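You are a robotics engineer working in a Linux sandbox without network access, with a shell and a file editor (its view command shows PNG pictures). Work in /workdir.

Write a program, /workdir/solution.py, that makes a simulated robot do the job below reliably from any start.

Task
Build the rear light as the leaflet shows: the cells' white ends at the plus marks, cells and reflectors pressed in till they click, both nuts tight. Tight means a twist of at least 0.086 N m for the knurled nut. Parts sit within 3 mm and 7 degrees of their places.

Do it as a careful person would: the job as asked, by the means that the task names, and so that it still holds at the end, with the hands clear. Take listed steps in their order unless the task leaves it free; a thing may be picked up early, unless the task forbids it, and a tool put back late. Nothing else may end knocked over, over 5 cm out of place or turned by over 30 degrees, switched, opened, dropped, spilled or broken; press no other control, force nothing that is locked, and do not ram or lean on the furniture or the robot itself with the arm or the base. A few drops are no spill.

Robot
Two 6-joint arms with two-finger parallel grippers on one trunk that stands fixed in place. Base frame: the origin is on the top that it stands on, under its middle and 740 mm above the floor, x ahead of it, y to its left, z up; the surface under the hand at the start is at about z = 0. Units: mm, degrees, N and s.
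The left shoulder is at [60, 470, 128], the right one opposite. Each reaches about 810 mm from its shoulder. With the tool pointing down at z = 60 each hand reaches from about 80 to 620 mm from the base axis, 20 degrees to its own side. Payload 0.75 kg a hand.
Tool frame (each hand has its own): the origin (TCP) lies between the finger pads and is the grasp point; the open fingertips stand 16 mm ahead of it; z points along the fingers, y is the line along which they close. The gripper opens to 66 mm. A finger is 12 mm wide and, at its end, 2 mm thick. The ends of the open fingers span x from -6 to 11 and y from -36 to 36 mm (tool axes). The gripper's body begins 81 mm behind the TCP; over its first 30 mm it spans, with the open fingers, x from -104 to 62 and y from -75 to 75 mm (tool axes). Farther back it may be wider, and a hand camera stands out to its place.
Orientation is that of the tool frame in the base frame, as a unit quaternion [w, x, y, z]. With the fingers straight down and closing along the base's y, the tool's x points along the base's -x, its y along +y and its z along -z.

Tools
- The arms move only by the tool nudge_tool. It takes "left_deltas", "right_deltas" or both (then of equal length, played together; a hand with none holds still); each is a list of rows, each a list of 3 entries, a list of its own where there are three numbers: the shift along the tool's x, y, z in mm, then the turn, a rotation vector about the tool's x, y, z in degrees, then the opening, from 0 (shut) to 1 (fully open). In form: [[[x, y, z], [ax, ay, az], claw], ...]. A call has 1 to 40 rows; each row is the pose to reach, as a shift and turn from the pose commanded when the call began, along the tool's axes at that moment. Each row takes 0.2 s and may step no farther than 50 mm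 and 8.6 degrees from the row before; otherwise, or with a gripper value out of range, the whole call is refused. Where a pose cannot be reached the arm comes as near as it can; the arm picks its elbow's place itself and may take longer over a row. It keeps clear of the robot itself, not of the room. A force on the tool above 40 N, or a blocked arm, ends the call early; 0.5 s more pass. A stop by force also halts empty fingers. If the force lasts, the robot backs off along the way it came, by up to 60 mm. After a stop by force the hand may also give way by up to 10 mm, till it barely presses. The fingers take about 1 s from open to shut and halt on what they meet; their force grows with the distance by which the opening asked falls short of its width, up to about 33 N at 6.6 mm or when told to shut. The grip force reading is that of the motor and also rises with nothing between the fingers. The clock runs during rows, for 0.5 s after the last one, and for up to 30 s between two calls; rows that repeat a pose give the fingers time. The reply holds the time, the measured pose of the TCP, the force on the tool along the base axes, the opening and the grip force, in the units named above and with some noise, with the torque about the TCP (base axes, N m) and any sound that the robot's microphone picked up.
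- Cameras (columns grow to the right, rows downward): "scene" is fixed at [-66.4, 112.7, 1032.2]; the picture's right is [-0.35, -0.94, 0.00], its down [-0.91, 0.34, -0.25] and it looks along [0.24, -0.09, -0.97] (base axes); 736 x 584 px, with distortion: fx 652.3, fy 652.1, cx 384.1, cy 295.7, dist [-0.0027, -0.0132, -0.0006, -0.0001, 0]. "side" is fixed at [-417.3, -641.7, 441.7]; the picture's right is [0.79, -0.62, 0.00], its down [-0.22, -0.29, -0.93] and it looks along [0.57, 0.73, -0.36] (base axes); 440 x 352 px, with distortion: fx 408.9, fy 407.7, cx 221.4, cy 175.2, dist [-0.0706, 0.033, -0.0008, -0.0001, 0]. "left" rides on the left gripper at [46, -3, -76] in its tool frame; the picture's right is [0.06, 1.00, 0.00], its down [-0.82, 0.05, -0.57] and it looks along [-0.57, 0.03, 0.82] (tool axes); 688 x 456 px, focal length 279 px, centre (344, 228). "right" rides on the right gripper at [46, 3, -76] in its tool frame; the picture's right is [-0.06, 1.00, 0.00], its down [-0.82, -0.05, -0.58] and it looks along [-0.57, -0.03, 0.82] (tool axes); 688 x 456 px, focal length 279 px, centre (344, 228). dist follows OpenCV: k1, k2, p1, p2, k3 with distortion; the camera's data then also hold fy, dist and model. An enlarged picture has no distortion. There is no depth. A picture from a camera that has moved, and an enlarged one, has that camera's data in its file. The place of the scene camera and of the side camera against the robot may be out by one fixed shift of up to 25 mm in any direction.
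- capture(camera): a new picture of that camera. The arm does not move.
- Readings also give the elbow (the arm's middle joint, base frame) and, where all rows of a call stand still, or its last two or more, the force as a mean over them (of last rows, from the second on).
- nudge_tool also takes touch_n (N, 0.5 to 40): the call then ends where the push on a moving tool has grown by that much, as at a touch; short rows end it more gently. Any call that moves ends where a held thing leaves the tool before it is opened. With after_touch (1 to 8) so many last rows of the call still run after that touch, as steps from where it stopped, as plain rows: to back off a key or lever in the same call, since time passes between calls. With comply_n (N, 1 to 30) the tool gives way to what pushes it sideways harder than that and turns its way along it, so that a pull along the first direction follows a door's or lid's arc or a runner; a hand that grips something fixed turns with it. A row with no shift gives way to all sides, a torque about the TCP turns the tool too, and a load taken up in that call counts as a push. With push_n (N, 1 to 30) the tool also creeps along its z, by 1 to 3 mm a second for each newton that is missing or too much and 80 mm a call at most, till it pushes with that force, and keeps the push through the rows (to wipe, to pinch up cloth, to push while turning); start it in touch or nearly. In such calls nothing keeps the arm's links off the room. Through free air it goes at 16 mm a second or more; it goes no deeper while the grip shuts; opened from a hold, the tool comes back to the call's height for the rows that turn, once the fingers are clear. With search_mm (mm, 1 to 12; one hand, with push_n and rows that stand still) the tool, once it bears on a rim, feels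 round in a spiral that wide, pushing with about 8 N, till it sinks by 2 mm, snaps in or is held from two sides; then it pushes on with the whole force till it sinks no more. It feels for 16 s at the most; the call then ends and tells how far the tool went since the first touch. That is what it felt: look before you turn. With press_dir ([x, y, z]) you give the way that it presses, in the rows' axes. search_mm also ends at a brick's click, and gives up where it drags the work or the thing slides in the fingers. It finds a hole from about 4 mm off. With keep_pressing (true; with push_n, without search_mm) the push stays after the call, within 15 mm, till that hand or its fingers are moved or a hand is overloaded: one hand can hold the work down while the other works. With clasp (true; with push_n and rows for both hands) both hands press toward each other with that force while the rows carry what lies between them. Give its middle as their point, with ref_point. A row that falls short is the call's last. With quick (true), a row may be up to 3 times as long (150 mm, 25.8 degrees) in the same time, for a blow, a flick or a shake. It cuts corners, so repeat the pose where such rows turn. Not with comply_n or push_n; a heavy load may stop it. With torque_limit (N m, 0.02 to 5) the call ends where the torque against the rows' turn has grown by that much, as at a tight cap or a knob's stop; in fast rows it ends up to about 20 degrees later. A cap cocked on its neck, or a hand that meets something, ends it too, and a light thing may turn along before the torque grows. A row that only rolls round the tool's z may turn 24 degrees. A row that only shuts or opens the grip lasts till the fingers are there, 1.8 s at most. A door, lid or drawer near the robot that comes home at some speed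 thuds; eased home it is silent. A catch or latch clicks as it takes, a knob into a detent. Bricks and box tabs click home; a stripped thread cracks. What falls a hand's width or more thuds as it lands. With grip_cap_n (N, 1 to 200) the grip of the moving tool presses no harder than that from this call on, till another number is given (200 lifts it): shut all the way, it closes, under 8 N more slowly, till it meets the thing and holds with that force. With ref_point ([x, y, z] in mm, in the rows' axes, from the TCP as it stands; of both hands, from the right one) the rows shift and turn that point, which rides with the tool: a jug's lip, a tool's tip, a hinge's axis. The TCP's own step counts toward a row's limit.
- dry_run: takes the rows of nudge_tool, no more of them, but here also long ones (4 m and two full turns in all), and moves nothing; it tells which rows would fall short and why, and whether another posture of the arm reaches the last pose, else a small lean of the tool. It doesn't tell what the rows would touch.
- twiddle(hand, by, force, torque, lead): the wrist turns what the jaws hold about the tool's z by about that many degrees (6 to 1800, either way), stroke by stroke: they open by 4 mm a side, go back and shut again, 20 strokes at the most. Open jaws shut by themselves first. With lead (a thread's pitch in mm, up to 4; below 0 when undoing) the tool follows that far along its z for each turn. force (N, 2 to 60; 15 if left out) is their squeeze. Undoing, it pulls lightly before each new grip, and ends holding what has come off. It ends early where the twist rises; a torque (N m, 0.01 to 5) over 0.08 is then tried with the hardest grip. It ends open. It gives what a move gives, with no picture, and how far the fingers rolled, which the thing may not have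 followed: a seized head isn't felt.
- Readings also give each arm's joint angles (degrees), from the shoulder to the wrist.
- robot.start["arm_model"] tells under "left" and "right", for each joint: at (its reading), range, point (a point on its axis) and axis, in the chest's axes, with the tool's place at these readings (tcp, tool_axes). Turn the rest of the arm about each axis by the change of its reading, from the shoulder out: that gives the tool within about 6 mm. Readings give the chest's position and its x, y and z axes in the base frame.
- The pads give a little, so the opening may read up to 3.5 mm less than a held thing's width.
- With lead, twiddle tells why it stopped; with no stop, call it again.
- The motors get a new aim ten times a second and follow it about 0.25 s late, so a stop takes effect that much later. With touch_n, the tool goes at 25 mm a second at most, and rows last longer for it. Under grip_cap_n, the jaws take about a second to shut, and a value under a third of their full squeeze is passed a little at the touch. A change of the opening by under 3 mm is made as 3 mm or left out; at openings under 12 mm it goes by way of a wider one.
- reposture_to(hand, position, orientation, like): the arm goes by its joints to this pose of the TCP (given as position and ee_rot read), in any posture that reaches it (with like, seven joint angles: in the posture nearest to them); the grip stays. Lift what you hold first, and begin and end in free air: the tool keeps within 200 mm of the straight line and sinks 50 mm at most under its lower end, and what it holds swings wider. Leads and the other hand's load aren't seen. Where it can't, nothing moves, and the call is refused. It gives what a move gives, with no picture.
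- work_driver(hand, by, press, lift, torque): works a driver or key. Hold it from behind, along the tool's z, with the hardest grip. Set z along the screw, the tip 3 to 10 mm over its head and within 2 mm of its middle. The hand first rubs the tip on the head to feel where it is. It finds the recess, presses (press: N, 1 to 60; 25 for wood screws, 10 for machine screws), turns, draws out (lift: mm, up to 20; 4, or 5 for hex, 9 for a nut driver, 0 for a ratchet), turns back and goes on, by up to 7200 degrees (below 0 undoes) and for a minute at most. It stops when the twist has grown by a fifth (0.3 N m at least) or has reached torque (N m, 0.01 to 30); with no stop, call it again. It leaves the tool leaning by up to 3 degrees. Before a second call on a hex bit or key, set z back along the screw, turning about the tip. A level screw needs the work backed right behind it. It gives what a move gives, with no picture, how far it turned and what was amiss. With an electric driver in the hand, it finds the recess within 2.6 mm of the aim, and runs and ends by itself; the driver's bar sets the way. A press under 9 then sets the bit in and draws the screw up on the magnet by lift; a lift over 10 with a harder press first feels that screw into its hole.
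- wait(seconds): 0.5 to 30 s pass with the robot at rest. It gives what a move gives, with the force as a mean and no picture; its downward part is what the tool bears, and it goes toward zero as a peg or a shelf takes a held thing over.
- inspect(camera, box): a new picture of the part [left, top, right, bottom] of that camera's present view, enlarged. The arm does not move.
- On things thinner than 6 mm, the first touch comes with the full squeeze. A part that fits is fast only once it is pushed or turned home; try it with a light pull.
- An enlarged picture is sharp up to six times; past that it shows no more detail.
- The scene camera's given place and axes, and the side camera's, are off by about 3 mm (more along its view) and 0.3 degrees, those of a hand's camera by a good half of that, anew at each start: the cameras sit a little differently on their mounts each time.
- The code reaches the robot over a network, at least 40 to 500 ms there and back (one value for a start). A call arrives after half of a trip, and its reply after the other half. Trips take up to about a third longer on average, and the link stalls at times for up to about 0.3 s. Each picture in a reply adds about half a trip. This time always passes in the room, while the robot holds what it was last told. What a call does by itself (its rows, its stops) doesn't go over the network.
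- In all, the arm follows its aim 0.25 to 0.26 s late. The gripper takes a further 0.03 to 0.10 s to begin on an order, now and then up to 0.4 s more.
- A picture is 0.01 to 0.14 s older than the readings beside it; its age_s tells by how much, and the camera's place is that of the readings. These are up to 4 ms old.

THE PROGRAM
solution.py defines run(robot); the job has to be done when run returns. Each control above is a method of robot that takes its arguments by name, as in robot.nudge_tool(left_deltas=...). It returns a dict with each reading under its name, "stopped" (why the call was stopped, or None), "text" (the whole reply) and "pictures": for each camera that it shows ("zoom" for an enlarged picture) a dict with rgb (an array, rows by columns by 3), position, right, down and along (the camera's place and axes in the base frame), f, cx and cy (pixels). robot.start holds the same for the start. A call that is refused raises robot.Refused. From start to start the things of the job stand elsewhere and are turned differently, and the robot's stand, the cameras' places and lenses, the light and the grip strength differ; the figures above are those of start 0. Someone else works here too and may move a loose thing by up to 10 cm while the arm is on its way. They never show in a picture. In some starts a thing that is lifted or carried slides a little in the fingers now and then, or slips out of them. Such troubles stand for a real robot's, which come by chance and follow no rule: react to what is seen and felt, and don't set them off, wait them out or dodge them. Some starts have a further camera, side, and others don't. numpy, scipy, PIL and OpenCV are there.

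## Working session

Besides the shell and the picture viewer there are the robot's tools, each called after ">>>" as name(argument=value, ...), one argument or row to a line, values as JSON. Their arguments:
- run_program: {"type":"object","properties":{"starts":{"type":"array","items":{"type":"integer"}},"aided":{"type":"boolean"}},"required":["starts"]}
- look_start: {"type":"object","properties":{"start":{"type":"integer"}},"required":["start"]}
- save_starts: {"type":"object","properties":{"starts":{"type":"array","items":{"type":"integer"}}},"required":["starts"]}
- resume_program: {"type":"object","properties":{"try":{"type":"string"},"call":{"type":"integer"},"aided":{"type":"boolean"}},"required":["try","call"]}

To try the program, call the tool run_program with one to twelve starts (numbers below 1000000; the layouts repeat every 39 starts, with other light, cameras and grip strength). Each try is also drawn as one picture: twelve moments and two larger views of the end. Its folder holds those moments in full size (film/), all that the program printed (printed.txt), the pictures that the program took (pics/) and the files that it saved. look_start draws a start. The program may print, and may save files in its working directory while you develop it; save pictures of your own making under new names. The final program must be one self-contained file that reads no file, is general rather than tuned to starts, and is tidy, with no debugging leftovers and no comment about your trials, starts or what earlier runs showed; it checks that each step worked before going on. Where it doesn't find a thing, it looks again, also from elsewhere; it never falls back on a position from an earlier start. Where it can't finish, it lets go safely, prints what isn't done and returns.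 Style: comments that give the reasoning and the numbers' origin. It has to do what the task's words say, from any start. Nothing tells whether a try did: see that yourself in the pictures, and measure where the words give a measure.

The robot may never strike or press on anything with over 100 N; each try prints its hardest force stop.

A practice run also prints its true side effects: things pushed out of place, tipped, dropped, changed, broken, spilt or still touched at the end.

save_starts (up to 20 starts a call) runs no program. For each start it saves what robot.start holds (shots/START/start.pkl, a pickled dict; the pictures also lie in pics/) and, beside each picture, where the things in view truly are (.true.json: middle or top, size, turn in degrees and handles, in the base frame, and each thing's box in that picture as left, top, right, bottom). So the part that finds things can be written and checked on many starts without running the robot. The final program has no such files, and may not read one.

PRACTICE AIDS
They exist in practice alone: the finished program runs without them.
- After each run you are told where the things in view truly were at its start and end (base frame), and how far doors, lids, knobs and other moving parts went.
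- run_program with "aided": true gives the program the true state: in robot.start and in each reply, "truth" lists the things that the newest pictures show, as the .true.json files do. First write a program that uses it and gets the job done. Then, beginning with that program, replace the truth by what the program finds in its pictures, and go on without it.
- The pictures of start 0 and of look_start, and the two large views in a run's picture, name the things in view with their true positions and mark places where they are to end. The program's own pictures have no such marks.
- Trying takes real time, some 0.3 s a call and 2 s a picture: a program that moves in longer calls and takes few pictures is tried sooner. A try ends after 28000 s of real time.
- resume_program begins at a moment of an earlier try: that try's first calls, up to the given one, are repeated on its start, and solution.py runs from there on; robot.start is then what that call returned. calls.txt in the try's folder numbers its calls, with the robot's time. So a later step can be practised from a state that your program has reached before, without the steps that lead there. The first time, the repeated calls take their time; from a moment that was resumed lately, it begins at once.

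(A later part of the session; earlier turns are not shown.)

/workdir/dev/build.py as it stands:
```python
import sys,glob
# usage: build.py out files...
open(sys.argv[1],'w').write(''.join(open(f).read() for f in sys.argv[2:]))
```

View /workdir/runs/016_start1/film.png

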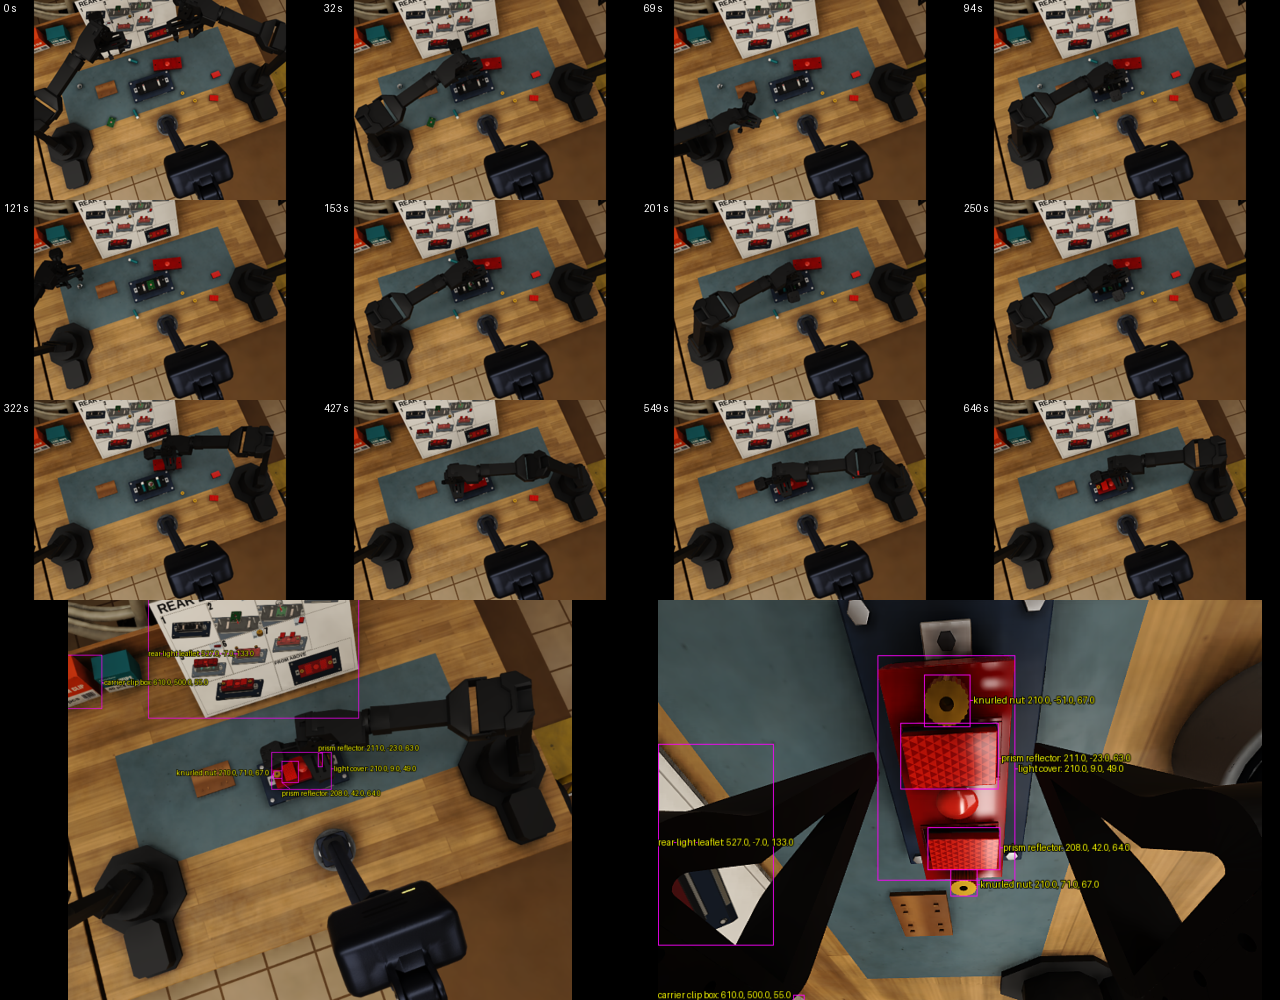

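```bash
cd /workdir && tail -n +150 runs/016_start1/printed.txt; ls runs/016_start1/film runs/017_start1; cat runs/017_start1/printed.txt | cut -c1-600; sed -n '280,292p;325,335p' runs/016_start1/calls.txt | cut -c1-250
```

```text
   [64] check_hand reflector share 0.86 n 61 strain 0.7 moved [ 0.   -0.42 -0.48  2.07  0.15  0.32]
held right [ 1.71  0.04 19.05] [ -2.01   1.09 -90.62] 42.9
   [65] check_hand reflector share 0.87 n 61 strain 0.4 moved [-0.12  0.05 -0.36  0.19 -0.31 -0.16]
   [66] sight holder share 0.40 n 114 strain 0.9 moved [ 0.33 -0.13 -0.12  0.01  0.07  0.04]
   come_down False calls 24 miss [1.46 0.69 0.27]
   part [ -1.42  32.66  60.59   0.28  -0.27 179.91] F [1.  5.8 3.4] tool [-1.49 33.77 79.38  1.8  -1.9  89.32]
   sink 2.0: part [  -1.54   33.05   60.06   -0.1     0.4  -179.82] F [1.37 5.14 3.82] open 42.9
   sink 2.0: part [  -1.31   33.53   58.95   -0.03    0.64 -179.83] F [1.49 3.51 4.22] open 42.9
   sink 2.0: part [  -1.08   34.27   57.73    0.07    0.82 -179.81] F [0.99 2.09 4.46] open 42.9
   sink 2.0: part [  -1.37   34.14   56.64    0.06    0.82 -179.69] F [1.63 6.76 9.57] open 42.9
   sink 2.0: part [  -1.23   34.3    56.2     0.13    1.02 -179.7 ] F [ 2.31  8.23 10.81] open 42.9
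   sink 2.0: part [  -1.19   35.13   55.99    0.2     1.32 -179.69] F [ 1.87  8.19 13.71] open 42.9
   sink 2.0: part [  -1.03   35.91   55.95    0.31    1.7  -179.68] F [ 1.65  7.21 14.56] open 42.9
   [67] sight holder share 0.44 n 228 strain 1.6 moved [ 0.61 -0.27  0.24 -0.02  0.03  0.06]
   [68] seated reflector share 0.85 n 85 strain 1.4 moved [ 0.04 -1.03 -1.72  1.76  0.12  0.49]
seated [  -1.66   34.22   55.1    -0.52   -1.21 -179.87]
===== reflector [0.0]
   [69] sight reflector share 0.81 n 81 strain 1.1 moved [-2.43  0.46  1.19  0.02  0.09 -0.13]
   [70] sight reflector share 1.00 n 100 strain 1.8 moved [ 0.08 -0.62  1.68  0.14 -0.03  0.01]
   come_down True calls 6 miss [0.19 1.44 0.25]
   [71] check_hand reflector share 1.00 n 70 strain 0.6 moved [-0.04 -0.12 -0.35  1.76 -0.4  -0.17]
held right [ 1.76 -0.03 18.22] [ -1.45   1.65 -90.02] 42.9
   [72] check_hand reflector share 0.80 n 56 strain 0.3 moved [-0.02  0.04 -0.13 -0.04  0.23  0.01]
   [73] sight holder share 0.51 n 303 strain 0.7 moved [ 0.19 -0.19  0.05  0.06  0.06  0.03]
   come_down True calls 15 miss [0.3  0.8  0.24]
   part [  -0.11  -33.28   60.7     0.37    0.06 -179.97] F [1.1 1.9 4.3] tool [ -0.25 -32.09  78.85   1.31  -1.78  89.86]
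   sink 2.0: part [  -0.18  -33.6    58.69    0.38    0.08 -179.98] F [0.89 1.92 4.63] open 42.9
   sink 2.0: part [  -0.35  -33.9    57.3     0.38    0.1  -179.97] F [0.82 2.38 7.03] open 42.9
   sink 2.0: part [  -0.36  -33.83   57.3     0.4     0.15 -179.97] F [ 0.06 -0.68  8.95] open 42.9
   sink 2.0: part [  -0.31  -33.38   57.08    0.46    0.35 -179.96] F [-0.15  0.16 11.2 ] open 42.9
   sink 2.0: part [  -0.45  -32.85   56.47    0.53    0.61 -179.94] F [ 0.45  1.62 14.76] open 42.9
   sink 2.0: part [  -0.39  -32.28   56.33    0.71    1.05 -179.9 ] F [ 0.93  3.34 16.88] open 42.9
   sink 2.0: part [  0.33 -30.81  56.39  -0.89  -1.72 179.94] F [ 0.49  1.51 16.59] open 42.9
   [74] sight holder share 0.51 n 434 strain 1.7 moved [ 0.56 -0.18 -0.06  0.03 -0.07 -0.04]
   [75] seated reflector share 0.75 n 75 strain 1.7 moved [-0.08 -1.61 -0.57  3.65  0.55  0.15]
seated [   0.3   -32.45   55.91   -0.3    -3.93 -179.79]
runs/016_start1/film:
00_0s.png
01_32s.png
02_69s.png
03_94s.png
04_121s.png
05_153s.png
06_201s.png
07_250s.png
08_322s.png
09_427s.png
10_549s.png
11_646s.png

runs/017_start1:
calls.txt
film
film.png
printed.txt
solution.py
start 473.5 [207.5, -41.8, 83.5] q [73.1, 21.2, 0.0, 89.0, -5.0, 67.9, 72.1] o 16.6 12.2 F [1.3, 2.9, 6.7] M [-0.19, 0.25, -0.09] None ["right joints allow a turn about the tool's z of: [100.0, -240.0]"]
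{'by': 90, 'force': 15} 488.0 [207.1, -41.3, 82.0] q [73.1, 21.2, 0.0, 89.3, -5.0, 67.3, 130.4] o 27.6 0.0 F [-0.3, 2.6, -1.1] M [0.21, -0.01, -0.03] None ['fingers rolled: 90.0', 'strokes: 2']
{'by': 180, 'force': 15} 510.4 [207.9, -41.5, 81.9] q [73.1, 21.3, 0.0, 89.2, -5.2, 67.4, 130.3] o 26.5 0.1 F [2.1, 7.7, 0.8] M [-0.28, 0.16, -0.02] None ['fingers rolled: 180.0', 'strokes: 3']
{'by': 360, 'force': 15, 'lead': 0.8} 550.7 [207.2, -42.8, 80.3] q [73.3, 21.3, 0.0, 89.5, -5.6, 67.4, 130.3] o 46.8 0.1 F [0.7, -3.0, -0.4] M [0.21, -0.03, 0.01] None ['fingers rolled: 360.0', 'strokes: 4']
{'by': 360, 'force': 15, 'torque': 0.12} 608.7 [207.7, -40.1, 78.3] q [73.2, 21.8, 0.0, 89.2, -5.3, 66.9, 136.0] o 66.0 0.0 F [2.0, 6.4, 1.8] M [-0.25, 0.15, -0.07] None ['fingers rolled: 360.0', 'strokes: 5']
time: 608.7
left_position: [299.0, 640.5, 250.9]
left_ee_rot: [0.02, 0.012, 0.999, -0.023]
left_ft_force: [-0.4, -0.7, -0.1]
left_mean force: [-0.07, 0.02, -0.08]
left_torque: [0.02, 0.02, 0.03]
left_opening: 66.0
left_gripper_force: 0.2
left_joint angles: [-37.8, -12.5, 0.0, 99.3, 3.4, 93.0, -39.1]
left_elbow: [54.9, 465.8, 434.2]
right_position: [207.7, -40.1, 78.3]
right_ee_rot: [0.037, 0.506, 0.861, 0.029]
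right_ft_force: [2.0, 6.4, 1.8]
right_mean force: [1.44, 5.32, 1.58]
right_torque: [-0.25, 0.15, -0.07]
right_opening: 66.0
right_gripper_force: 0.0
right_joint angles: [73.2, 21.8, 0.0, 89.2, -5.3, 66.9, 136.0]
right_elbow: [108.1, -310.9, 385.1]
chest position: [-0.1, -0.0, 127.9]
chest axes: [[1.0, 0.0, 0.0], [0.0, 1.0, 0.0], [0.0, 0.0, 1.0]]
fingers rolled: 360.0
strokes: 5 dict_keys(['stopped', 'text', 'time', 'left_position', 'left_ee_rot', 'left_ft_force', 'left_mean force', 'left_torque', 'left_opening', 'left_gripper_force', 'left_joint angles', 'left_elbow', 'right_position', 'right_ee_rot', 'right_ft_force', 'right_mean force', 'right_torque', 'right_opening', 'right_gripper_force', 'right_joint angles', 'right_elbow', 'chest position', 'chest axes', 'fingers rolled', 'strokes', 'pictures'])
280 389.1 s nudge_tool
281 389.9 s nudge_tool
282 390.7 s nudge_tool
283 391.6 s nudge_tool
284 392.4 s nudge_tool
285 393.6 s nudge_tool
286 394.8 s nudge_tool
287 396.0 s nudge_tool
288 426.5 s twiddle
289 428.8 s nudge_tool
290 429.6 s reposture_to
291 430.9 s nudge_tool
292 431.0 s capture
325 468.3 s nudge_tool
326 469.1 s nudge_tool
327 469.9 s nudge_tool
328 471.1 s nudge_tool
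329 472.3 s nudge_tool
330 473.5 s nudge_tool
331 519.0 s twiddle
332 521.3 s nudge_tool
333 522.1 s reposture_to
334 523.4 s nudge_tool
335 523.5 s capture
```

```bash
cd /workdir && cat > dev/x3.py <<'E'

np.set_printoptions(linewidth=200, suppress=True, precision=2)
def show(tag, r, n="right"):
    extra = [l for l in r["text"].split("\n") if l and not l.startswith(("left_", "right_", "time", "chest", "left j", "right j"))]
    print(tag, r["time"], r[n + "_position"], "q5", r[n + "_joint angles"][6], "o", r[n + "_opening"], r[n + "_gripper_force"], "F", r[n + "_ft_force"], "M", r[n + "_torque"], r["stopped"], extra)
    return r
def roll(robot, by, claw, step=23.0, dz=0.0, **kw):
    n = max(1, math.ceil(abs(by) / step))
    rows = [[[0, 0, dz * (k + 1) / n], [0, 0, by * (k + 1) / n], claw] for k in range(n)]
    return robot.nudge_tool(right_deltas=rows, **kw)
def run(robot):
    r = show("start", robot.start)
    for k in range(9):
        r = show(" open", robot.nudge_tool(right_deltas=[[[0, 0, 0], [0, 0, 0], 26 / 66]]))
        r = show(" back", roll(robot, -150 - r["right_joint angles"][6], 26 / 66))
        r = show(" shut", robot.nudge_tool(right_deltas=[[[0, 0, 0], [0, 0, 0], 0]], grip_cap_n=12))
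        r = show("turn", roll(robot, 300, 0, dz=0.67, torque_limit=0.06))
        if r["stopped"]:
            break
    print(r["text"])
    robot.inspect(camera="right", box=[220, 150, 470, 316])
    show("wait", robot.wait(seconds=1))
E
python3 dev/build.py solution.py src/a_base.py dev/x3.py
```

```text
(no output)
```

>>> resume_program(
  try="016_start1",
  call=330,
  aided=true,
)

```text
start 1: the program ran to its end; ended at 536 s after 26 calls; force stops 0; side effects: rl nut1 is still touched; rl cover is still touched; picture: runs/018_start1/film.png
truly, at the start (base frame, mm): diode board middle [103.0, 253.0, 7.0], turned 53.0 degrees; mirror cup middle [328.0, 351.0, 5.0], turned 179.0 degrees; light cover middle [293.0, -103.0, 11.0], turned -103.0 degrees; battery cell middle [369.0, 57.0, 7.0], turned -38.0 degrees; prism reflector middle [52.0, -264.0, 5.0], turned -22.0 degrees; knurled nut middle [69.0, -170.0, 6.0], turned 59.0 degrees; battery cell middle [101.0, 127.0, 7.0], turned 98.0 degrees; prism reflector middle [162.0, -319.0, 5.0], turned -176.0 degrees; knurled nut middle [126.0, -125.0, 6.0], turned -46.0 degrees; rear light leaflet middle [527.0, -7.0, 133.0], turned -90.0 degrees; lens wipe box middle [610.0, 375.0, 38.0], turned -94.0 degrees
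truly, at the end (base frame, mm): light cover middle [210.0, 11.0, 49.0], turned -90.0 degrees; prism reflector middle [52.0, -264.0, 5.0], turned -22.0 degrees; knurled nut middle [210.0, -51.0, 63.0], turned 152.0 degrees; prism reflector middle [162.0, -319.0, 5.0], turned -176.0 degrees; knurled nut middle [210.0, 71.0, 67.0], turned -154.0 degrees; rear light leaflet middle [527.0, -7.0, 133.0], turned -90.0 degrees; rusty sprocket middle [300.0, 920.0, 6.0], turned -80.0 degrees; scrap tray middle [165.0, 900.0, 15.0], turned -90.0 degrees; carrier clip box middle [610.0, 500.0, 55.0], turned -88.0 degrees
503.9 [207.8, -42.8, 78.2] q5 149.6 o 16.9 9.6 F [0.4, 0.4, 2.8] M [0.04, -0.09, 0.09] None []
 open 504.9 [207.7, -43.0, 78.2] q5 150.0 o 25.7 0.0 F [-0.1, -1.7, 1.4] M [0.27, 0.0, 0.0] None []
 back 508.4 [208.9, -43.8, 77.4] q5 -149.4 o 25.7 0.0 F [1.4, 6.2, 2.4] M [-0.06, 0.06, -0.07] None []
 shut 510.0 [205.8, -43.3, 77.3] q5 -149.7 o 16.9 9.9 F [0.2, 3.6, 1.8] M [-0.11, 0.05, -0.04] None []
turn 514.2 [207.3, -41.4, 77.3] q5 150.1 o 16.9 10.0 F [0.0, -0.7, 0.2] M [0.14, 0.15, -0.06] None []
 open 515.2 [207.1, -42.3, 77.1] q5 150.2 o 26.0 0.1 F [1.1, 5.2, 1.8] M [0.04, 0.0, -0.03] None []
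 back 518.6 [209.4, -43.7, 77.3] q5 -149.4 o 26.0 0.0 F [1.1, 1.0, 2.2] M [0.14, 0.01, 0.02] None []
 shut 520.0 [206.1, -43.0, 77.0] q5 -149.8 o 16.9 9.1 F [0.4, 4.3, 2.8] M [-0.28, 0.14, -0.04] None []
turn 524.8 [207.5, -42.4, 77.1] q5 149.6 o 16.9 9.8 F [0.9, 3.8, 0.0] M [0.14, -0.02, 0.03] None []
 open 525.8 [207.4, -42.8, 77.0] q5 150.0 o 25.7 0.1 F [0.0, 3.1, -0.2] M [0.3, -0.07, 0.03] None []
 back 529.2 [210.8, -43.6, 77.2] q5 -149.1 o 25.7 0.0 F [2.0, 4.3, 3.8] M [-0.27, 0.0, 0.03] None []
 shut 530.6 [207.1, -42.0, 77.1] q5 -149.7 o 16.9 9.5 F [2.0, 5.5, 3.5] M [-0.17, 0.13, -0.03] None []
turn 534.1 [207.4, -41.8, 77.0] q5 89.0 o 16.9 10.4 F [-0.2, -1.3, -0.1] M [0.19, 0.14, -0.03] stopped in row 13 (right hand): the torque grew by the amount asked; the commanded pose is now the measured one ['stopped in row 13 (right hand): the torque grew by the amount asked; the commanded pose is now the measured one']
time: 534.1
left_position: [299.0, 640.5, 250.9]
left_ee_rot: [0.02, 0.012, 0.999, -0.023]
left_ft_force: [-0.4, -0.5, 0.4]
left_torque: [0.0, 0.02, 0.01]
left_opening: 66.0
left_gripper_force: 0.0
left_joint angles: [-37.8, -12.5, 0.0, 99.3, 3.4, 93.0, -39.1]
left_elbow: [54.9, 465.8, 434.2]
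right_position: [207.4, -41.8, 77.0]
right_ee_rot: [0.045, 0.122, 0.991, 0.013]
right_ft_force: [-0.2, -1.3, -0.1]
right_torque: [0.19, 0.14, -0.03]
right_opening: 16.9
right_gripper_force: 10.4
right_joint angles: [73.1, 21.5, 0.0, 89.9, -5.1, 66.4, 89.0]
right_elbow: [108.0, -311.8, 385.0]
right joints allow a turn about the tool's z of: [80.0, -260.0]
chest position: [-0.1, -0.0, 127.9]
chest axes: [[1.0, 0.0, 0.0], [0.0, 1.0, 0.0], [0.0, 0.0, 1.0]]
stopped in row 13 (right hand): the torque grew by the amount asked; the commanded pose is now the measured one
wait 535.8 [207.4, -41.8, 77.1] q5 88.2 o 16.9 10.4 F [-0.2, 0.2, -0.2] M [0.08, 0.06, -0.07] None []
```

```bash
cd /workdir && tail -5 runs/018_start1/calls.txt && cat > dev/x4.py <<'E'

np.set_printoptions(linewidth=200, suppress=True, precision=3)
def nut(robot):
    r = robot.inspect(camera="right", box=[300, 190, 390, 250])
    return [t for t in r.get("truth", []) if "nut" in t["name"]]
def run(robot):
    r = robot.start
    print(nut(robot))
    for cap in (12, 20, 33):
        r = robot.nudge_tool(right_deltas=[[[0, 0, 0], [0, 0, 0], 0]] * 3, grip_cap_n=cap)
        q0 = r["right_joint angles"][6]; cmd = 0
        print("cap", cap, r["right_gripper_force"], r["right_opening"], q0)
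        for step in (0.5, 0.5, 1, 1, 2, 2, 3, 5, 5):
            cmd += step
            r = robot.nudge_tool(right_deltas=[[[0, 0, 0], [0, 0, step], 0]] * 2)
            M = [r["right_torque"][2]] + [robot.wait(seconds=0.5)["right_torque"][2] for _ in range(3)]
            extra = [l for l in r["text"].split("\n") if l and not l.startswith(("left_", "right_", "time", "chest", "left j", "right j"))]
            print(f"  cmd {cmd} lag {cmd - (r['right_joint angles'][6] - q0):.1f} M {np.mean(M):.3f}", M, r["right_position"], r["right_opening"], extra)
        print([(t["centre"], t.get("turn"), {k: v for k, v in t.items() if k not in ("name", "centre", "box")}) for t in nut(robot)])
E
python3 dev/build.py solution.py src/a_base.py dev/x4.py
```

```text
352 529.2 s nudge_tool
353 530.6 s nudge_tool
354 534.1 s nudge_tool
355 534.2 s inspect
356 535.8 s wait
```

>>> resume_program(
  try="018_start1",
  call=354,
  aided=true,
)

```text
start 1: the program ran to its end; ended at 653 s after 115 calls; force stops 0; side effects: rl nut1 is still touched; picture: runs/019_start1/film.png
truly, at the start (base frame, mm): diode board middle [103.0, 253.0, 7.0], turned 53.0 degrees; mirror cup middle [328.0, 351.0, 5.0], turned 179.0 degrees; light cover middle [293.0, -103.0, 11.0], turned -103.0 degrees; battery cell middle [369.0, 57.0, 7.0], turned -38.0 degrees; prism reflector middle [52.0, -264.0, 5.0], turned -22.0 degrees; knurled nut middle [69.0, -170.0, 6.0], turned 59.0 degrees; battery cell middle [101.0, 127.0, 7.0], turned 98.0 degrees; prism reflector middle [162.0, -319.0, 5.0], turned -176.0 degrees; knurled nut middle [126.0, -125.0, 6.0], turned -46.0 degrees; rear light leaflet middle [527.0, -7.0, 133.0], turned -90.0 degrees; lens wipe box middle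 [610.0, 375.0, 38.0], turned -94.0 degrees
truly, at the end (base frame, mm): light cover middle [210.0, 11.0, 49.0], turned -90.0 degrees; prism reflector middle [52.0, -264.0, 5.0], turned -22.0 degrees; knurled nut middle [210.0, -51.0, 63.0], turned 92.0 degrees; prism reflector middle [162.0, -319.0, 5.0], turned -176.0 degrees; knurled nut middle [210.0, 71.0, 67.0], turned -154.0 degrees; rear light leaflet middle [527.0, -7.0, 133.0], turned -90.0 degrees; rusty sprocket middle [300.0, 920.0, 6.0], turned -80.0 degrees; scrap tray middle [165.0, 900.0, 15.0], turned -90.0 degrees; carrier clip box middle [610.0, 500.0, 55.0], turned -88.0 degrees
7 [0.03, -0.01, 0.02, -0.01] [207.3, -41.9, 77.4] 16.9 []
  cmd 10.0 lag 0.8 M 0.037 [0.05, 0.03, 0.04, 0.03] [207.3, -41.9, 77.3] 16.9 []
  cmd 15.0 lag 0.9 M 0.077 [0.08, 0.05, 0.09, 0.09] [207.3, -41.9, 77.3] 16.9 []
  cmd 20.0 lag 0.8 M 0.060 [0.04, 0.08, 0.07, 0.05] [207.3, -41.9, 77.3] 16.9 []
[([210.0, -51.0, 63.0], None, {'size': [18.0, 18.0, 11.0], 'yaw': 133.0, 'tilt': 0, 'foot_top_z': [58.0, 69.0]}), ([210.0, 71.0, 67.0], None, {'size': [18.0, 18.0, 11.0], 'yaw': -154.0, 'tilt': 0, 'foot_top_z': [61.0, 72.0]})]
cap 20 18.7 16.4 107.7
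  cmd 0.5 lag 0.3 M 0.017 [0.01, -0.01, 0.01, 0.06] [207.3, -41.9, 77.3] 16.4 []
  cmd 1.0 lag 0.0 M 0.030 [0.05, 0.02, 0.02, 0.03] [207.3, -41.9, 77.3] 16.4 []
  cmd 2.0 lag 0.1 M -0.040 [-0.06, -0.04, -0.04, -0.02] [207.3, -41.8, 77.3] 16.4 []
  cmd 3.0 lag 0.2 M 0.033 [0.03, 0.03, 0.03, 0.04] [207.3, -41.9, 77.3] 16.4 []
  cmd 5.0 lag 0.2 M -0.065 [-0.04, -0.05, -0.07, -0.1] [207.3, -41.8, 77.3] 16.4 []
  cmd 7.0 lag 0.0 M 0.028 [0.02, 0.04, 0.03, 0.02] [207.3, -41.8, 77.3] 16.4 []
  cmd 10.0 lag 0.6 M 0.068 [0.05, 0.05, 0.1, 0.07] [207.4, -41.9, 77.2] 16.4 []
  cmd 15.0 lag 0.1 M 0.002 [0.03, -0.02, 0.01, -0.01] [207.3, -41.8, 77.3] 16.4 []
  cmd 20.0 lag 0.3 M 0.090 [0.07, 0.09, 0.09, 0.11] [207.3, -41.9, 77.2] 16.6 []
[([210.0, -51.0, 63.0], None, {'size': [18.0, 18.0, 11.0], 'yaw': 113.0, 'tilt': 0, 'foot_top_z': [58.0, 69.0]}), ([210.0, 71.0, 67.0], None, {'size': [18.0, 18.0, 11.0], 'yaw': -154.0, 'tilt': 0, 'foot_top_z': [61.0, 72.0]})]
cap 33 33.1 16.4 127.6
  cmd 0.5 lag 0.3 M 0.053 [0.06, 0.04, 0.06, 0.05] [207.4, -41.9, 77.2] 16.4 []
  cmd 1.0 lag 0.0 M -0.035 [-0.05, -0.02, -0.01, -0.06] [207.4, -41.8, 77.2] 16.4 []
  cmd 2.0 lag 0.2 M 0.055 [0.05, 0.06, 0.05, 0.06] [207.4, -41.9, 77.2] 16.4 []
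  cmd 3.0 lag 0.0 M 0.000 [0.0, -0.01, -0.01, 0.02] [207.4, -41.8, 77.2] 16.4 []
  cmd 5.0 lag 0.1 M -0.020 [-0.03, -0.01, -0.01, -0.03] [207.3, -41.9, 77.2] 16.4 []
  cmd 7.0 lag 0.1 M 0.047 [0.06, 0.03, 0.08, 0.02] [207.3, -41.9, 77.2] 16.4 []
  cmd 10.0 lag 0.0 M 0.065 [0.08, 0.07, 0.07, 0.04] [207.3, -41.9, 77.2] 16.4 []
  cmd 15.0 lag 0.0 M -0.033 [-0.02, -0.05, -0.04, -0.02] [207.4, -41.9, 77.2] 16.4 []
  cmd 20.0 lag -0.2 M 0.018 [0.0, 0.01, 0.01, 0.05] [207.4, -41.9, 77.2] 16.4 []
[([210.0, -51.0, 63.0], None, {'size': [18.0, 18.0, 11.0], 'yaw': 92.0, 'tilt': 0, 'foot_top_z': [58.0, 69.0]}), ([210.0, 71.0, 67.0], None, {'size': [18.0, 18.0, 11.0], 'yaw': -154.0, 'tilt': 0, 'foot_top_z': [61.0, 72.0]})]
```

```bash
cd /workdir && cat > dev/x4.py <<'E'

np.set_printoptions(linewidth=200, suppress=True, precision=3)
def nut(robot):
    r = robot.inspect(camera="right", box=[300, 190, 390, 250])
    return [(t["centre"], t["yaw"], t["foot_top_z"]) for t in r.get("truth", []) if "nut" in t["name"] and t["centre"][1] < 0]
def roll(robot, by, claw, step=23.0, dz=0.0, **kw):
    n = max(1, math.ceil(abs(by) / step))
    rows = [[[0, 0, dz * (k + 1) / n], [0, 0, by * (k + 1) / n], claw] for k in range(n)]
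    return robot.nudge_tool(right_deltas=rows, **kw)
def run(robot):
    r = robot.start
    hits = 0
    for stroke in range(3):
        r = robot.nudge_tool(right_deltas=[[[0, 0, 0], [0, 0, 0], 26 / 66]])
        r = roll(robot, -150 - r["right_joint angles"][6], 26 / 66)
        r = robot.nudge_tool(right_deltas=[[[0, 0, 0], [0, 0, 0], 0]], grip_cap_n=12)
        q0 = r["right_joint angles"][6]; cmd = 0
        print(nut(robot))
        while cmd < 290:
            step = 20 if not hits else 3
            if hits == 4: r = robot.nudge_tool(right_deltas=[[[0, 0, 0], [0, 0, 0], 0]] * 3, grip_cap_n=20)
            if hits == 9: r = robot.nudge_tool(right_deltas=[[[0, 0, 0], [0, 0, 0], 0]] * 3, grip_cap_n=33)
            cmd += step
            r = robot.nudge_tool(right_deltas=[[[0, 0, 0], [0, 0, step], 0]] * 2)
            M = [r["right_torque"][2]] + [robot.wait(seconds=0.5)["right_torque"][2] for _ in range(2 if hits else 0)]
            lag = cmd - (r['right_joint angles'][6] - q0)
            extra = [l for l in r["text"].split("\n") if l and not l.startswith(("left_", "right_", "time", "chest", "left j", "right j"))]
            print(f"  cmd {cmd} lag {lag:.1f} M {np.mean(M):.3f}", r["right_position"], r["right_opening"], r["right_gripper_force"], extra, nut(robot) if hits or abs(M[0]) > 0.12 else "")
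            if hits or abs(M[0]) > 0.13: hits += 1
            if hits > 22: return
E
python3 dev/build.py solution.py src/a_base.py dev/x4.py
```

```text
(no output)
```

>>> resume_program(
  try="018_start1",
  call=354,
  aided=true,
)

```text
start 1: the program ran to its end; ended at 646 s after 123 calls; force stops 0; side effects: rl nut1 is still touched; rl cover is still touched; picture: runs/020_start1/film.png
truly, at the start (base frame, mm): diode board middle [103.0, 253.0, 7.0], turned 53.0 degrees; mirror cup middle [328.0, 351.0, 5.0], turned 179.0 degrees; light cover middle [293.0, -103.0, 11.0], turned -103.0 degrees; battery cell middle [369.0, 57.0, 7.0], turned -38.0 degrees; prism reflector middle [52.0, -264.0, 5.0], turned -22.0 degrees; knurled nut middle [69.0, -170.0, 6.0], turned 59.0 degrees; battery cell middle [101.0, 127.0, 7.0], turned 98.0 degrees; prism reflector middle [162.0, -319.0, 5.0], turned -176.0 degrees; knurled nut middle [126.0, -125.0, 6.0], turned -46.0 degrees; rear light leaflet middle [527.0, -7.0, 133.0], turned -90.0 degrees; lens wipe box middle [610.0, 375.0, 38.0], turned -94.0 degrees
truly, at the end (base frame, mm): light cover middle [210.0, 10.0, 49.0], turned -90.0 degrees; prism reflector middle [52.0, -264.0, 5.0], turned -22.0 degrees; knurled nut middle [210.0, -51.0, 63.0], turned 70.0 degrees; prism reflector middle [162.0, -319.0, 5.0], turned -176.0 degrees; knurled nut middle [210.0, 71.0, 67.0], turned -154.0 degrees; rear light leaflet middle [527.0, -7.0, 133.0], turned -90.0 degrees; rusty sprocket middle [300.0, 920.0, 6.0], turned -80.0 degrees; scrap tray middle [165.0, 900.0, 15.0], turned -90.0 degrees; carrier clip box middle [610.0, 500.0, 55.0], turned -88.0 degrees
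2, 76.9] 16.9 10.5 [] 
  cmd 160 lag 0.4 M 0.090 [207.2, -42.1, 76.9] 16.6 9.9 [] 
  cmd 180 lag 1.1 M 0.140 [207.0, -42.1, 76.9] 16.9 10.0 [] [([210.0, -51.0, 63.0], 79.0, [57.0, 68.0])]
  cmd 183 lag 0.6 M 0.073 [207.0, -42.0, 76.9] 16.9 10.7 [] [([210.0, -51.0, 63.0], 79.0, [57.0, 68.0])]
  cmd 186 lag 1.0 M 0.103 [207.2, -41.9, 76.9] 16.9 10.4 [] [([210.0, -51.0, 63.0], 79.0, [57.0, 68.0])]
  cmd 189 lag 0.7 M 0.057 [207.2, -41.8, 76.9] 16.9 10.9 [] [([210.0, -51.0, 63.0], 79.0, [57.0, 68.0])]
  cmd 192 lag 0.7 M -0.010 [207.3, -41.7, 76.9] 16.6 19.0 [] [([210.0, -51.0, 63.0], 79.0, [57.0, 68.0])]
  cmd 195 lag 0.8 M 0.043 [207.3, -41.8, 76.9] 16.6 18.4 [] [([210.0, -51.0, 63.0], 79.0, [57.0, 68.0])]
  cmd 198 lag 0.5 M 0.063 [207.4, -41.8, 76.9] 16.6 18.6 [] [([210.0, -51.0, 63.0], 79.0, [57.0, 68.0])]
  cmd 201 lag 0.5 M -0.020 [207.4, -41.7, 76.9] 16.4 18.9 [] [([210.0, -51.0, 63.0], 79.0, [57.0, 68.0])]
  cmd 204 lag 1.2 M 0.100 [207.3, -41.8, 76.9] 16.4 17.6 [] [([210.0, -51.0, 63.0], 79.0, [57.0, 68.0])]
  cmd 207 lag 1.0 M 0.097 [207.3, -41.7, 76.9] 16.1 33.0 [] [([210.0, -51.0, 63.0], 76.0, [57.0, 68.0])]
  cmd 210 lag 1.3 M 0.137 [207.4, -41.8, 76.9] 16.1 32.7 [] [([210.0, -51.0, 63.0], 75.0, [57.0, 68.0])]
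  cmd 213 lag 1.4 M 0.210 [207.6, -41.7, 76.9] 16.1 33.0 [] [([210.0, -51.0, 63.0], 75.0, [57.0, 68.0])]
  cmd 216 lag 1.5 M 0.123 [207.6, -41.7, 76.9] 16.1 33.5 [] [([210.0, -51.0, 63.0], 75.0, [57.0, 68.0])]
  cmd 219 lag 1.6 M 0.157 [207.5, -41.8, 76.9] 16.1 33.3 [] [([210.0, -51.0, 63.0], 75.0, [57.0, 68.0])]
  cmd 222 lag 1.1 M 0.067 [207.1, -41.9, 76.8] 16.1 33.4 [] [([210.0, -51.0, 63.0], 75.0, [57.0, 68.0])]
  cmd 225 lag 1.2 M 0.150 [206.8, -41.8, 76.8] 16.1 32.8 [] [([210.0, -51.0, 63.0], 74.0, [57.0, 68.0])]
  cmd 228 lag 1.4 M 0.117 [206.6, -41.7, 76.8] 16.1 32.9 [] [([210.0, -51.0, 63.0], 74.0, [57.0, 68.0])]
  cmd 231 lag 2.0 M 0.260 [206.4, -41.7, 76.8] 16.1 32.9 [] [([210.0, -51.0, 63.0], 73.0, [57.0, 68.0])]
  cmd 234 lag 2.0 M 0.263 [206.0, -41.5, 76.9] 16.1 33.2 [] [([210.0, -51.0, 63.0], 72.0, [57.0, 68.0])]
  cmd 237 lag 1.8 M 0.263 [205.7, -41.4, 77.0] 16.1 32.8 [] [([210.0, -51.0, 63.0], 71.0, [57.0, 68.0])]
  cmd 240 lag 1.8 M 0.220 [205.4, -41.0, 77.1] 16.1 32.9 [] [([210.0, -51.0, 63.0], 70.0, [57.0, 68.0])]
  cmd 243 lag 0.6 M 0.053 [204.9, -40.6, 77.1] 16.1 33.2 [] [([210.0, -51.0, 63.0], 70.0, [57.0, 68.0])]
  cmd 246 lag 0.6 M 0.053 [204.6, -40.5, 77.0] 16.1 32.7 [] [([210.0, -51.0, 63.0], 70.0, [57.0, 68.0])]
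```

```bash
cd /workdir && cat runs/020_start1/printed.txt
```

```text
[([210.0, -51.0, 63.0], 152.0, [58.0, 69.0])]
  cmd 20 lag 0.7 M 0.040 [208.1, -41.5, 77.4] 16.6 9.9 [] 
  cmd 40 lag 0.7 M 0.100 [208.2, -41.7, 77.3] 16.6 9.6 [] 
  cmd 60 lag 0.5 M 0.080 [208.1, -42.1, 77.3] 16.6 9.9 [] 
  cmd 80 lag 0.5 M 0.090 [208.0, -42.3, 77.2] 16.6 9.9 [] 
  cmd 100 lag 0.5 M 0.110 [207.8, -42.5, 77.2] 16.6 10.0 [] 
  cmd 120 lag 0.3 M 0.010 [207.5, -42.3, 76.9] 16.6 10.4 [] 
  cmd 140 lag 0.7 M 0.060 [207.3, -42.3, 76.9] 16.6 10.3 [] 
  cmd 160 lag 0.3 M 0.020 [207.1, -42.2, 76.8] 16.6 9.9 [] 
  cmd 180 lag 0.7 M 0.060 [207.1, -42.1, 77.0] 16.6 9.6 [] 
  cmd 200 lag 0.6 M 0.080 [207.0, -41.9, 77.0] 16.6 10.0 [] 
  cmd 220 lag 0.7 M 0.070 [206.9, -41.8, 77.0] 16.6 9.4 [] 
  cmd 240 lag 0.4 M 0.000 [206.6, -41.5, 76.9] 16.6 9.8 [] 
  cmd 260 lag 0.3 M 0.000 [206.6, -41.2, 77.1] 16.6 10.3 [] 
  cmd 280 lag 0.6 M 0.020 [206.8, -41.0, 77.0] 16.6 10.6 [] 
  cmd 300 lag 0.6 M 0.030 [207.1, -40.8, 76.9] 16.6 10.6 [] 
[([210.0, -51.0, 63.0], -146.0, [57.0, 68.0])]
  cmd 20 lag 0.5 M 0.030 [208.1, -41.1, 77.1] 16.9 9.8 [] 
  cmd 40 lag 0.5 M -0.010 [208.1, -41.3, 77.1] 16.9 9.5 [] 
  cmd 60 lag 0.4 M 0.030 [208.3, -41.7, 77.1] 16.9 9.7 [] 
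  cmd 80 lag 0.4 M 0.040 [208.2, -41.9, 77.0] 16.9 9.6 [] 
  cmd 100 lag 0.6 M 0.060 [208.0, -42.1, 77.0] 16.9 9.9 [] 
  cmd 120 lag 0.4 M 0.060 [207.8, -42.1, 76.9] 16.9 10.1 [] 
  cmd 140 lag 0.8 M 0.100 [207.3, -42.2, 76.9] 16.9 10.5 [] 
  cmd 160 lag 0.4 M 0.090 [207.2, -42.1, 76.9] 16.6 9.9 [] 
  cmd 180 lag 1.1 M 0.140 [207.0, -42.1, 76.9] 16.9 10.0 [] [([210.0, -51.0, 63.0], 79.0, [57.0, 68.0])]
  cmd 183 lag 0.6 M 0.073 [207.0, -42.0, 76.9] 16.9 10.7 [] [([210.0, -51.0, 63.0], 79.0, [57.0, 68.0])]
  cmd 186 lag 1.0 M 0.103 [207.2, -41.9, 76.9] 16.9 10.4 [] [([210.0, -51.0, 63.0], 79.0, [57.0, 68.0])]
  cmd 189 lag 0.7 M 0.057 [207.2, -41.8, 76.9] 16.9 10.9 [] [([210.0, -51.0, 63.0], 79.0, [57.0, 68.0])]
  cmd 192 lag 0.7 M -0.010 [207.3, -41.7, 76.9] 16.6 19.0 [] [([210.0, -51.0, 63.0], 79.0, [57.0, 68.0])]
  cmd 195 lag 0.8 M 0.043 [207.3, -41.8, 76.9] 16.6 18.4 [] [([210.0, -51.0, 63.0], 79.0, [57.0, 68.0])]
  cmd 198 lag 0.5 M 0.063 [207.4, -41.8, 76.9] 16.6 18.6 [] [([210.0, -51.0, 63.0], 79.0, [57.0, 68.0])]
  cmd 201 lag 0.5 M -0.020 [207.4, -41.7, 76.9] 16.4 18.9 [] [([210.0, -51.0, 63.0], 79.0, [57.0, 68.0])]
  cmd 204 lag 1.2 M 0.100 [207.3, -41.8, 76.9] 16.4 17.6 [] [([210.0, -51.0, 63.0], 79.0, [57.0, 68.0])]
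  cmd 207 lag 1.0 M 0.097 [207.3, -41.7, 76.9] 16.1 33.0 [] [([210.0, -51.0, 63.0], 76.0, [57.0, 68.0])]
  cmd 210 lag 1.3 M 0.137 [207.4, -41.8, 76.9] 16.1 32.7 [] [([210.0, -51.0, 63.0], 75.0, [57.0, 68.0])]
  cmd 213 lag 1.4 M 0.210 [207.6, -41.7, 76.9] 16.1 33.0 [] [([210.0, -51.0, 63.0], 75.0, [57.0, 68.0])]
  cmd 216 lag 1.5 M 0.123 [207.6, -41.7, 76.9] 16.1 33.5 [] [([210.0, -51.0, 63.0], 75.0, [57.0, 68.0])]
  cmd 219 lag 1.6 M 0.157 [207.5, -41.8, 76.9] 16.1 33.3 [] [([210.0, -51.0, 63.0], 75.0, [57.0, 68.0])]
  cmd 222 lag 1.1 M 0.067 [207.1, -41.9, 76.8] 16.1 33.4 [] [([210.0, -51.0, 63.0], 75.0, [57.0, 68.0])]
  cmd 225 lag 1.2 M 0.150 [206.8, -41.8, 76.8] 16.1 32.8 [] [([210.0, -51.0, 63.0], 74.0, [57.0, 68.0])]
  cmd 228 lag 1.4 M 0.117 [206.6, -41.7, 76.8] 16.1 32.9 [] [([210.0, -51.0, 63.0], 74.0, [57.0, 68.0])]
  cmd 231 lag 2.0 M 0.260 [206.4, -41.7, 76.8] 16.1 32.9 [] [([210.0, -51.0, 63.0], 73.0, [57.0, 68.0])]
  cmd 234 lag 2.0 M 0.263 [206.0, -41.5, 76.9] 16.1 33.2 [] [([210.0, -51.0, 63.0], 72.0, [57.0, 68.0])]
  cmd 237 lag 1.8 M 0.263 [205.7, -41.4, 77.0] 16.1 32.8 [] [([210.0, -51.0, 63.0], 71.0, [57.0, 68.0])]
  cmd 240 lag 1.8 M 0.220 [205.4, -41.0, 77.1] 16.1 32.9 [] [([210.0, -51.0, 63.0], 70.0, [57.0, 68.0])]
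  cmd 243 lag 0.6 M 0.053 [204.9, -40.6, 77.1] 16.1 33.2 [] [([210.0, -51.0, 63.0], 70.0, [57.0, 68.0])]
  cmd 246 lag 0.6 M 0.053 [204.6, -40.5, 77.0] 16.1 32.7 [] [([210.0, -51.0, 63.0], 70.0, [57.0, 68.0])]
```

```bash
cd /workdir && cat > dev/x4.py <<'E'

np.set_printoptions(linewidth=200, suppress=True, precision=3)
def nut(robot):
    r = robot.inspect(camera="right", box=[300, 190, 390, 250])
    return [(t["centre"], t["yaw"], t["foot_top_z"]) for t in r.get("truth", []) if "nut" in t["name"] and t["centre"][1] < 0]
def show(tag, r, n="right"):
    extra = [l for l in r["text"].split("\n") if l and not l.startswith(("left_", "right_", "time", "chest", "left j", "right j"))]
    print(tag, r["time"], r[n + "_position"], "q5", r[n + "_joint angles"][6], "o", r[n + "_opening"], r[n + "_gripper_force"], "F", r[n + "_ft_force"], "M", r[n + "_torque"], r["stopped"], extra)
    return r
def roll(robot, by, claw, step=23.0, dz=0.0, **kw):
    n = max(1, math.ceil(abs(by) / step))
    rows = [[[0, 0, dz * (k + 1) / n], [0, 0, by * (k + 1) / n], claw] for k in range(n)]
    return robot.nudge_tool(right_deltas=rows, **kw)
def run(robot):
    r = robot.start
    for torque in (0.12, 0.12, 0.2, 0.4):
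        r = robot.nudge_tool(right_deltas=[[[0, 0, 0], [0, 0, 0], 26 / 66]], grip_cap_n=200)
        r = roll(robot, - r["right_joint angles"][6], 26 / 66)
        r = show(f"twiddle {torque}", robot.twiddle(hand="right", by=720, force=15, torque=torque, lead=0.8))
        print(nut(robot))
E
python3 dev/build.py solution.py src/a_base.py dev/x4.py
```

```text
(no output)
```

>>> resume_program(
  try="018_start1",
  call=354,
  aided=true,
)

```text
start 1: the program ran to its end; ended at 658 s after 16 calls; force stops 0; side effects: rl nut1 is still touched; picture: runs/021_start1/film.png
truly, at the start (base frame, mm): diode board middle [103.0, 253.0, 7.0], turned 53.0 degrees; mirror cup middle [328.0, 351.0, 5.0], turned 179.0 degrees; light cover middle [293.0, -103.0, 11.0], turned -103.0 degrees; battery cell middle [369.0, 57.0, 7.0], turned -38.0 degrees; prism reflector middle [52.0, -264.0, 5.0], turned -22.0 degrees; knurled nut middle [69.0, -170.0, 6.0], turned 59.0 degrees; battery cell middle [101.0, 127.0, 7.0], turned 98.0 degrees; prism reflector middle [162.0, -319.0, 5.0], turned -176.0 degrees; knurled nut middle [126.0, -125.0, 6.0], turned -46.0 degrees; rear light leaflet middle [527.0, -7.0, 133.0], turned -90.0 degrees; lens wipe box middle [610.0, 375.0, 38.0], turned -94.0 degrees
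truly, at the end (base frame, mm): light cover middle [210.0, 10.0, 49.0], turned -90.0 degrees; prism reflector middle [52.0, -264.0, 5.0], turned -22.0 degrees; knurled nut middle [210.0, -51.0, 63.0], turned 61.0 degrees; prism reflector middle [162.0, -319.0, 5.0], turned -176.0 degrees; knurled nut middle [210.0, 71.0, 67.0], turned -154.0 degrees; rear light leaflet middle [527.0, -7.0, 133.0], turned -90.0 degrees; rusty sprocket middle [300.0, 920.0, 6.0], turned -80.0 degrees; scrap tray middle [165.0, 900.0, 15.0], turned -90.0 degrees; carrier clip box middle [610.0, 500.0, 55.0], turned -88.0 degrees
twiddle 0.12 596.0 [207.1, -41.2, 76.8] q5 118.4 o 47.6 0.2 F [-1.8, -1.4, -1.2] M [0.13, -0.05, -0.02] the twist at the wrist rose to the torque asked for ['fingers rolled: 572.0', 'strokes: 6', 'stopped: the twist at the wrist rose to the torque asked for']
[([210.0, -51.0, 63.0], 68.0, [57.0, 68.0])]
twiddle 0.12 618.4 [207.3, -41.3, 77.2] q5 -26.2 o 47.6 0.0 F [-1.0, -3.0, -0.4] M [0.23, -0.06, 0.0] the twist at the wrist rose to the torque asked for ['fingers rolled: 33.0', 'strokes: 2', 'stopped: the twist at the wrist rose to the torque asked for']
[([210.0, -51.0, 63.0], 68.0, [57.0, 68.0])]
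twiddle 0.2 651.8 [206.0, -30.3, 83.1] q5 170.3 o 0.0 25.5 F [0.6, -0.5, -0.5] M [0.22, -0.15, 0.08] the grip shut on nothing ['fingers rolled: 170.0', 'strokes: 3', 'stopped: the grip shut on nothing']
[([210.0, -51.0, 63.0], 61.0, [57.0, 68.0])]
twiddle 0.4 658.3 [200.2, -29.5, 83.4] q5 0.2 o 0.0 7.9 F [-0.9, 3.9, 2.8] M [-0.35, -0.04, -0.04] the jaws are shut, and hold nothing ['fingers rolled: 0.0', 'strokes: 0', 'stopped: the jaws are shut, and hold nothing']
[([210.0, -51.0, 63.0], 61.0, [57.0, 68.0])]
```

```bash
cd /workdir && awk '{print $1,$2,$4}' runs/016_start1/calls.txt | sed -n '340,444p' | tr '\n' ';' | sed 's/nudge_tool/n/g'
```

```text
340 528.8 inspect;341 530.1 n;342 531.1 n;343 531.9 n;344 532.7 n;345 533.7 n;346 535.5 n;347 536.3 n;348 537.3 n;349 538.5 n;350 540.2 n;351 541.8 n;352 541.9 inspect;353 543.8 n;354 548.8 n;355 549.8 n;356 549.9 inspect;357 550.1 capture;358 551.9 n;359 552.7 n;360 553.7 n;361 554.5 n;362 555.2 n;363 557.5 n;364 558.2 n;365 559.1 n;366 559.9 n;367 560.7 n;368 562.9 n;369 563.8 n;370 564.5 n;371 565.5 n;372 567.3 n;373 568.1 n;374 568.9 n;375 569.7 n;376 570.5 n;377 572.7 n;378 573.5 n;379 574.3 n;380 575.1 n;381 575.9 n;382 577.1 n;383 578.3 n;384 579.5 n;385 580.7 n;386 581.9 n;387 583.1 n;388 584.3 n;389 585.3 n;390 587.0 n;391 588.0 n;392 589.4 n;393 590.2 n;394 590.2 capture;395 590.5 inspect;396 594.7 n;397 595.7 n;398 595.8 capture;399 596.1 inspect;400 597.8 n;401 598.8 n;402 599.6 n;403 600.8 n;404 602.4 n;405 603.2 n;406 604.2 n;407 605.4 n;408 606.9 n;409 608.5 n;410 608.5 inspect;411 610.1 n;412 613.7 n;413 614.5 n;414 614.5 inspect;415 614.7 capture;416 616.3 n;417 617.1 n;418 617.9 n;419 618.8 n;420 619.6 n;421 621.6 n;422 622.4 n;423 623.1 n;424 623.9 n;425 624.7 n;426 626.9 n;427 627.7 n;428 628.7 n;429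 630.5 n;430 631.5 n;431 632.7 n;432 633.9 n;433 635.1 n;434 636.3 n;435 637.5 n;436 638.7 n;437 639.9 n;438 640.9 n;439 642.7 n;440 643.7 n;441 644.5 n;442 645.3 n;443 645.4 capture;444 645.7 inspect;
```

```bash
cd /workdir && cat > dev/x5.py <<'E'

np.set_printoptions(linewidth=200, suppress=True, precision=3)
def tr(robot):
    r = robot.inspect(camera="right", box=[220, 130, 470, 296])
    return [(t["name"][:6], t["centre"], t["yaw"], t["tilt"], t["foot_top_z"]) for t in r.get("truth", []) if "refl" in t["name"] or "cover" in t["name"]]
def show(tag, r, n="right"):
    extra = [l for l in r["text"].split("\n") if l and not l.startswith(("left_", "right_", "time", "chest", "left j", "right j"))]
    print(tag, r["time"], r[n + "_position"], "o", r[n + "_opening"], r[n + "_gripper_force"], "F", r[n + "_ft_force"], "M", r[n + "_torque"], r["stopped"], extra)
    return r
def run(robot):
    show("start", robot.start); print(tr(robot))
    r = show("search", robot.nudge_tool(right_deltas=[[[0, 0, 0], [0, 0, 0], 0]] * 5, push_n=20, search_mm=4)); print(tr(robot))
    r = show("open", robot.nudge_tool(right_deltas=[[[0, 0, 0], [0, 0, 0], 50 / 66]]))
    r = show("up", robot.nudge_tool(right_deltas=[[[0, 0, -5 * k], [0, 0, 0], 50 / 66] for k in range(1, 7)])); print(tr(robot))
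E
python3 dev/build.py solution.py src/a_base.py dev/x5.py
```

```text
(no output)
```

>>> resume_program(
  try="016_start1",
  call=383,
  aided=true,
)

```text
start 1: the program ran to its end; ended at 599 s after 6 calls; force stops 0; side effects: none; picture: runs/022_start1/film.png
truly, at the start (base frame, mm): diode board middle [103.0, 253.0, 7.0], turned 53.0 degrees; mirror cup middle [328.0, 351.0, 5.0], turned 179.0 degrees; light cover middle [293.0, -103.0, 11.0], turned -103.0 degrees; battery cell middle [369.0, 57.0, 7.0], turned -38.0 degrees; prism reflector middle [52.0, -264.0, 5.0], turned -22.0 degrees; knurled nut middle [69.0, -170.0, 6.0], turned 59.0 degrees; battery cell middle [101.0, 127.0, 7.0], turned 98.0 degrees; prism reflector middle [162.0, -319.0, 5.0], turned -176.0 degrees; knurled nut middle [126.0, -125.0, 6.0], turned -46.0 degrees; rear light leaflet middle [527.0, -7.0, 133.0], turned -90.0 degrees; lens wipe box middle [610.0, 375.0, 38.0], turned -94.0 degrees
truly, at the end (base frame, mm): light cover middle [210.0, 9.0, 49.0], turned -90.0 degrees; prism reflector middle [189.0, 42.0, 64.0], turned 93.0 degrees; prism reflector middle [162.0, -319.0, 5.0], turned -176.0 degrees; knurled nut middle [210.0, 71.0, 67.0], turned -154.0 degrees; rear light leaflet middle [527.0, -7.0, 133.0], turned -90.0 degrees; rusty sprocket middle [300.0, 920.0, 6.0], turned -80.0 degrees; scrap tray middle [165.0, 900.0, 15.0], turned -90.0 degrees; carrier clip box middle [610.0, 500.0, 55.0], turned -88.0 degrees
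start 578.3 [204.5, 52.8, 81.8] o 42.9 32.5 F [1.4, 2.5, 4.9] M [-0.23, 0.16, -0.06] None []
[('light ', [211.0, 9.0, 49.0], -90.0, 0, [38.0, 60.0]), ('prism ', [208.0, 42.0, 67.0], 90.0, 3, [61.0, 73.0]), ('prism ', [162.0, -319.0, 5.0], -176.0, 0, [0.0, 10.0])]
search 595.8 [204.9, 54.9, 78.1] o 42.9 32.8 F [1.0, -16.1, 11.4] M [0.01, 0.36, 0.14] None ['the right tool went since the first touch: [0.6, 0.2, -1.5]']
[('light ', [210.0, 11.0, 49.0], -89.0, 0, [38.0, 60.0]), ('prism ', [209.0, 43.0, 64.0], 91.0, 1, [58.0, 69.0]), ('prism ', [162.0, -319.0, 5.0], -176.0, 0, [0.0, 10.0])]
open 596.9 [207.1, 54.7, 78.6] o 49.4 0.0 F [2.9, -8.8, 12.5] M [-0.03, 0.41, 0.08] None []
up 598.7 [182.6, 53.3, 82.9] o 49.9 0.1 F [-1.9, -5.7, -4.9] M [0.22, -0.19, 0.07] None []
[('light ', [210.0, 9.0, 49.0], -90.0, 0, [38.0, 60.0]), ('prism ', [189.0, 42.0, 64.0], 93.0, 0, [59.0, 69.0]), ('prism ', [162.0, -319.0, 5.0], -176.0, 0, [0.0, 10.0])]
```

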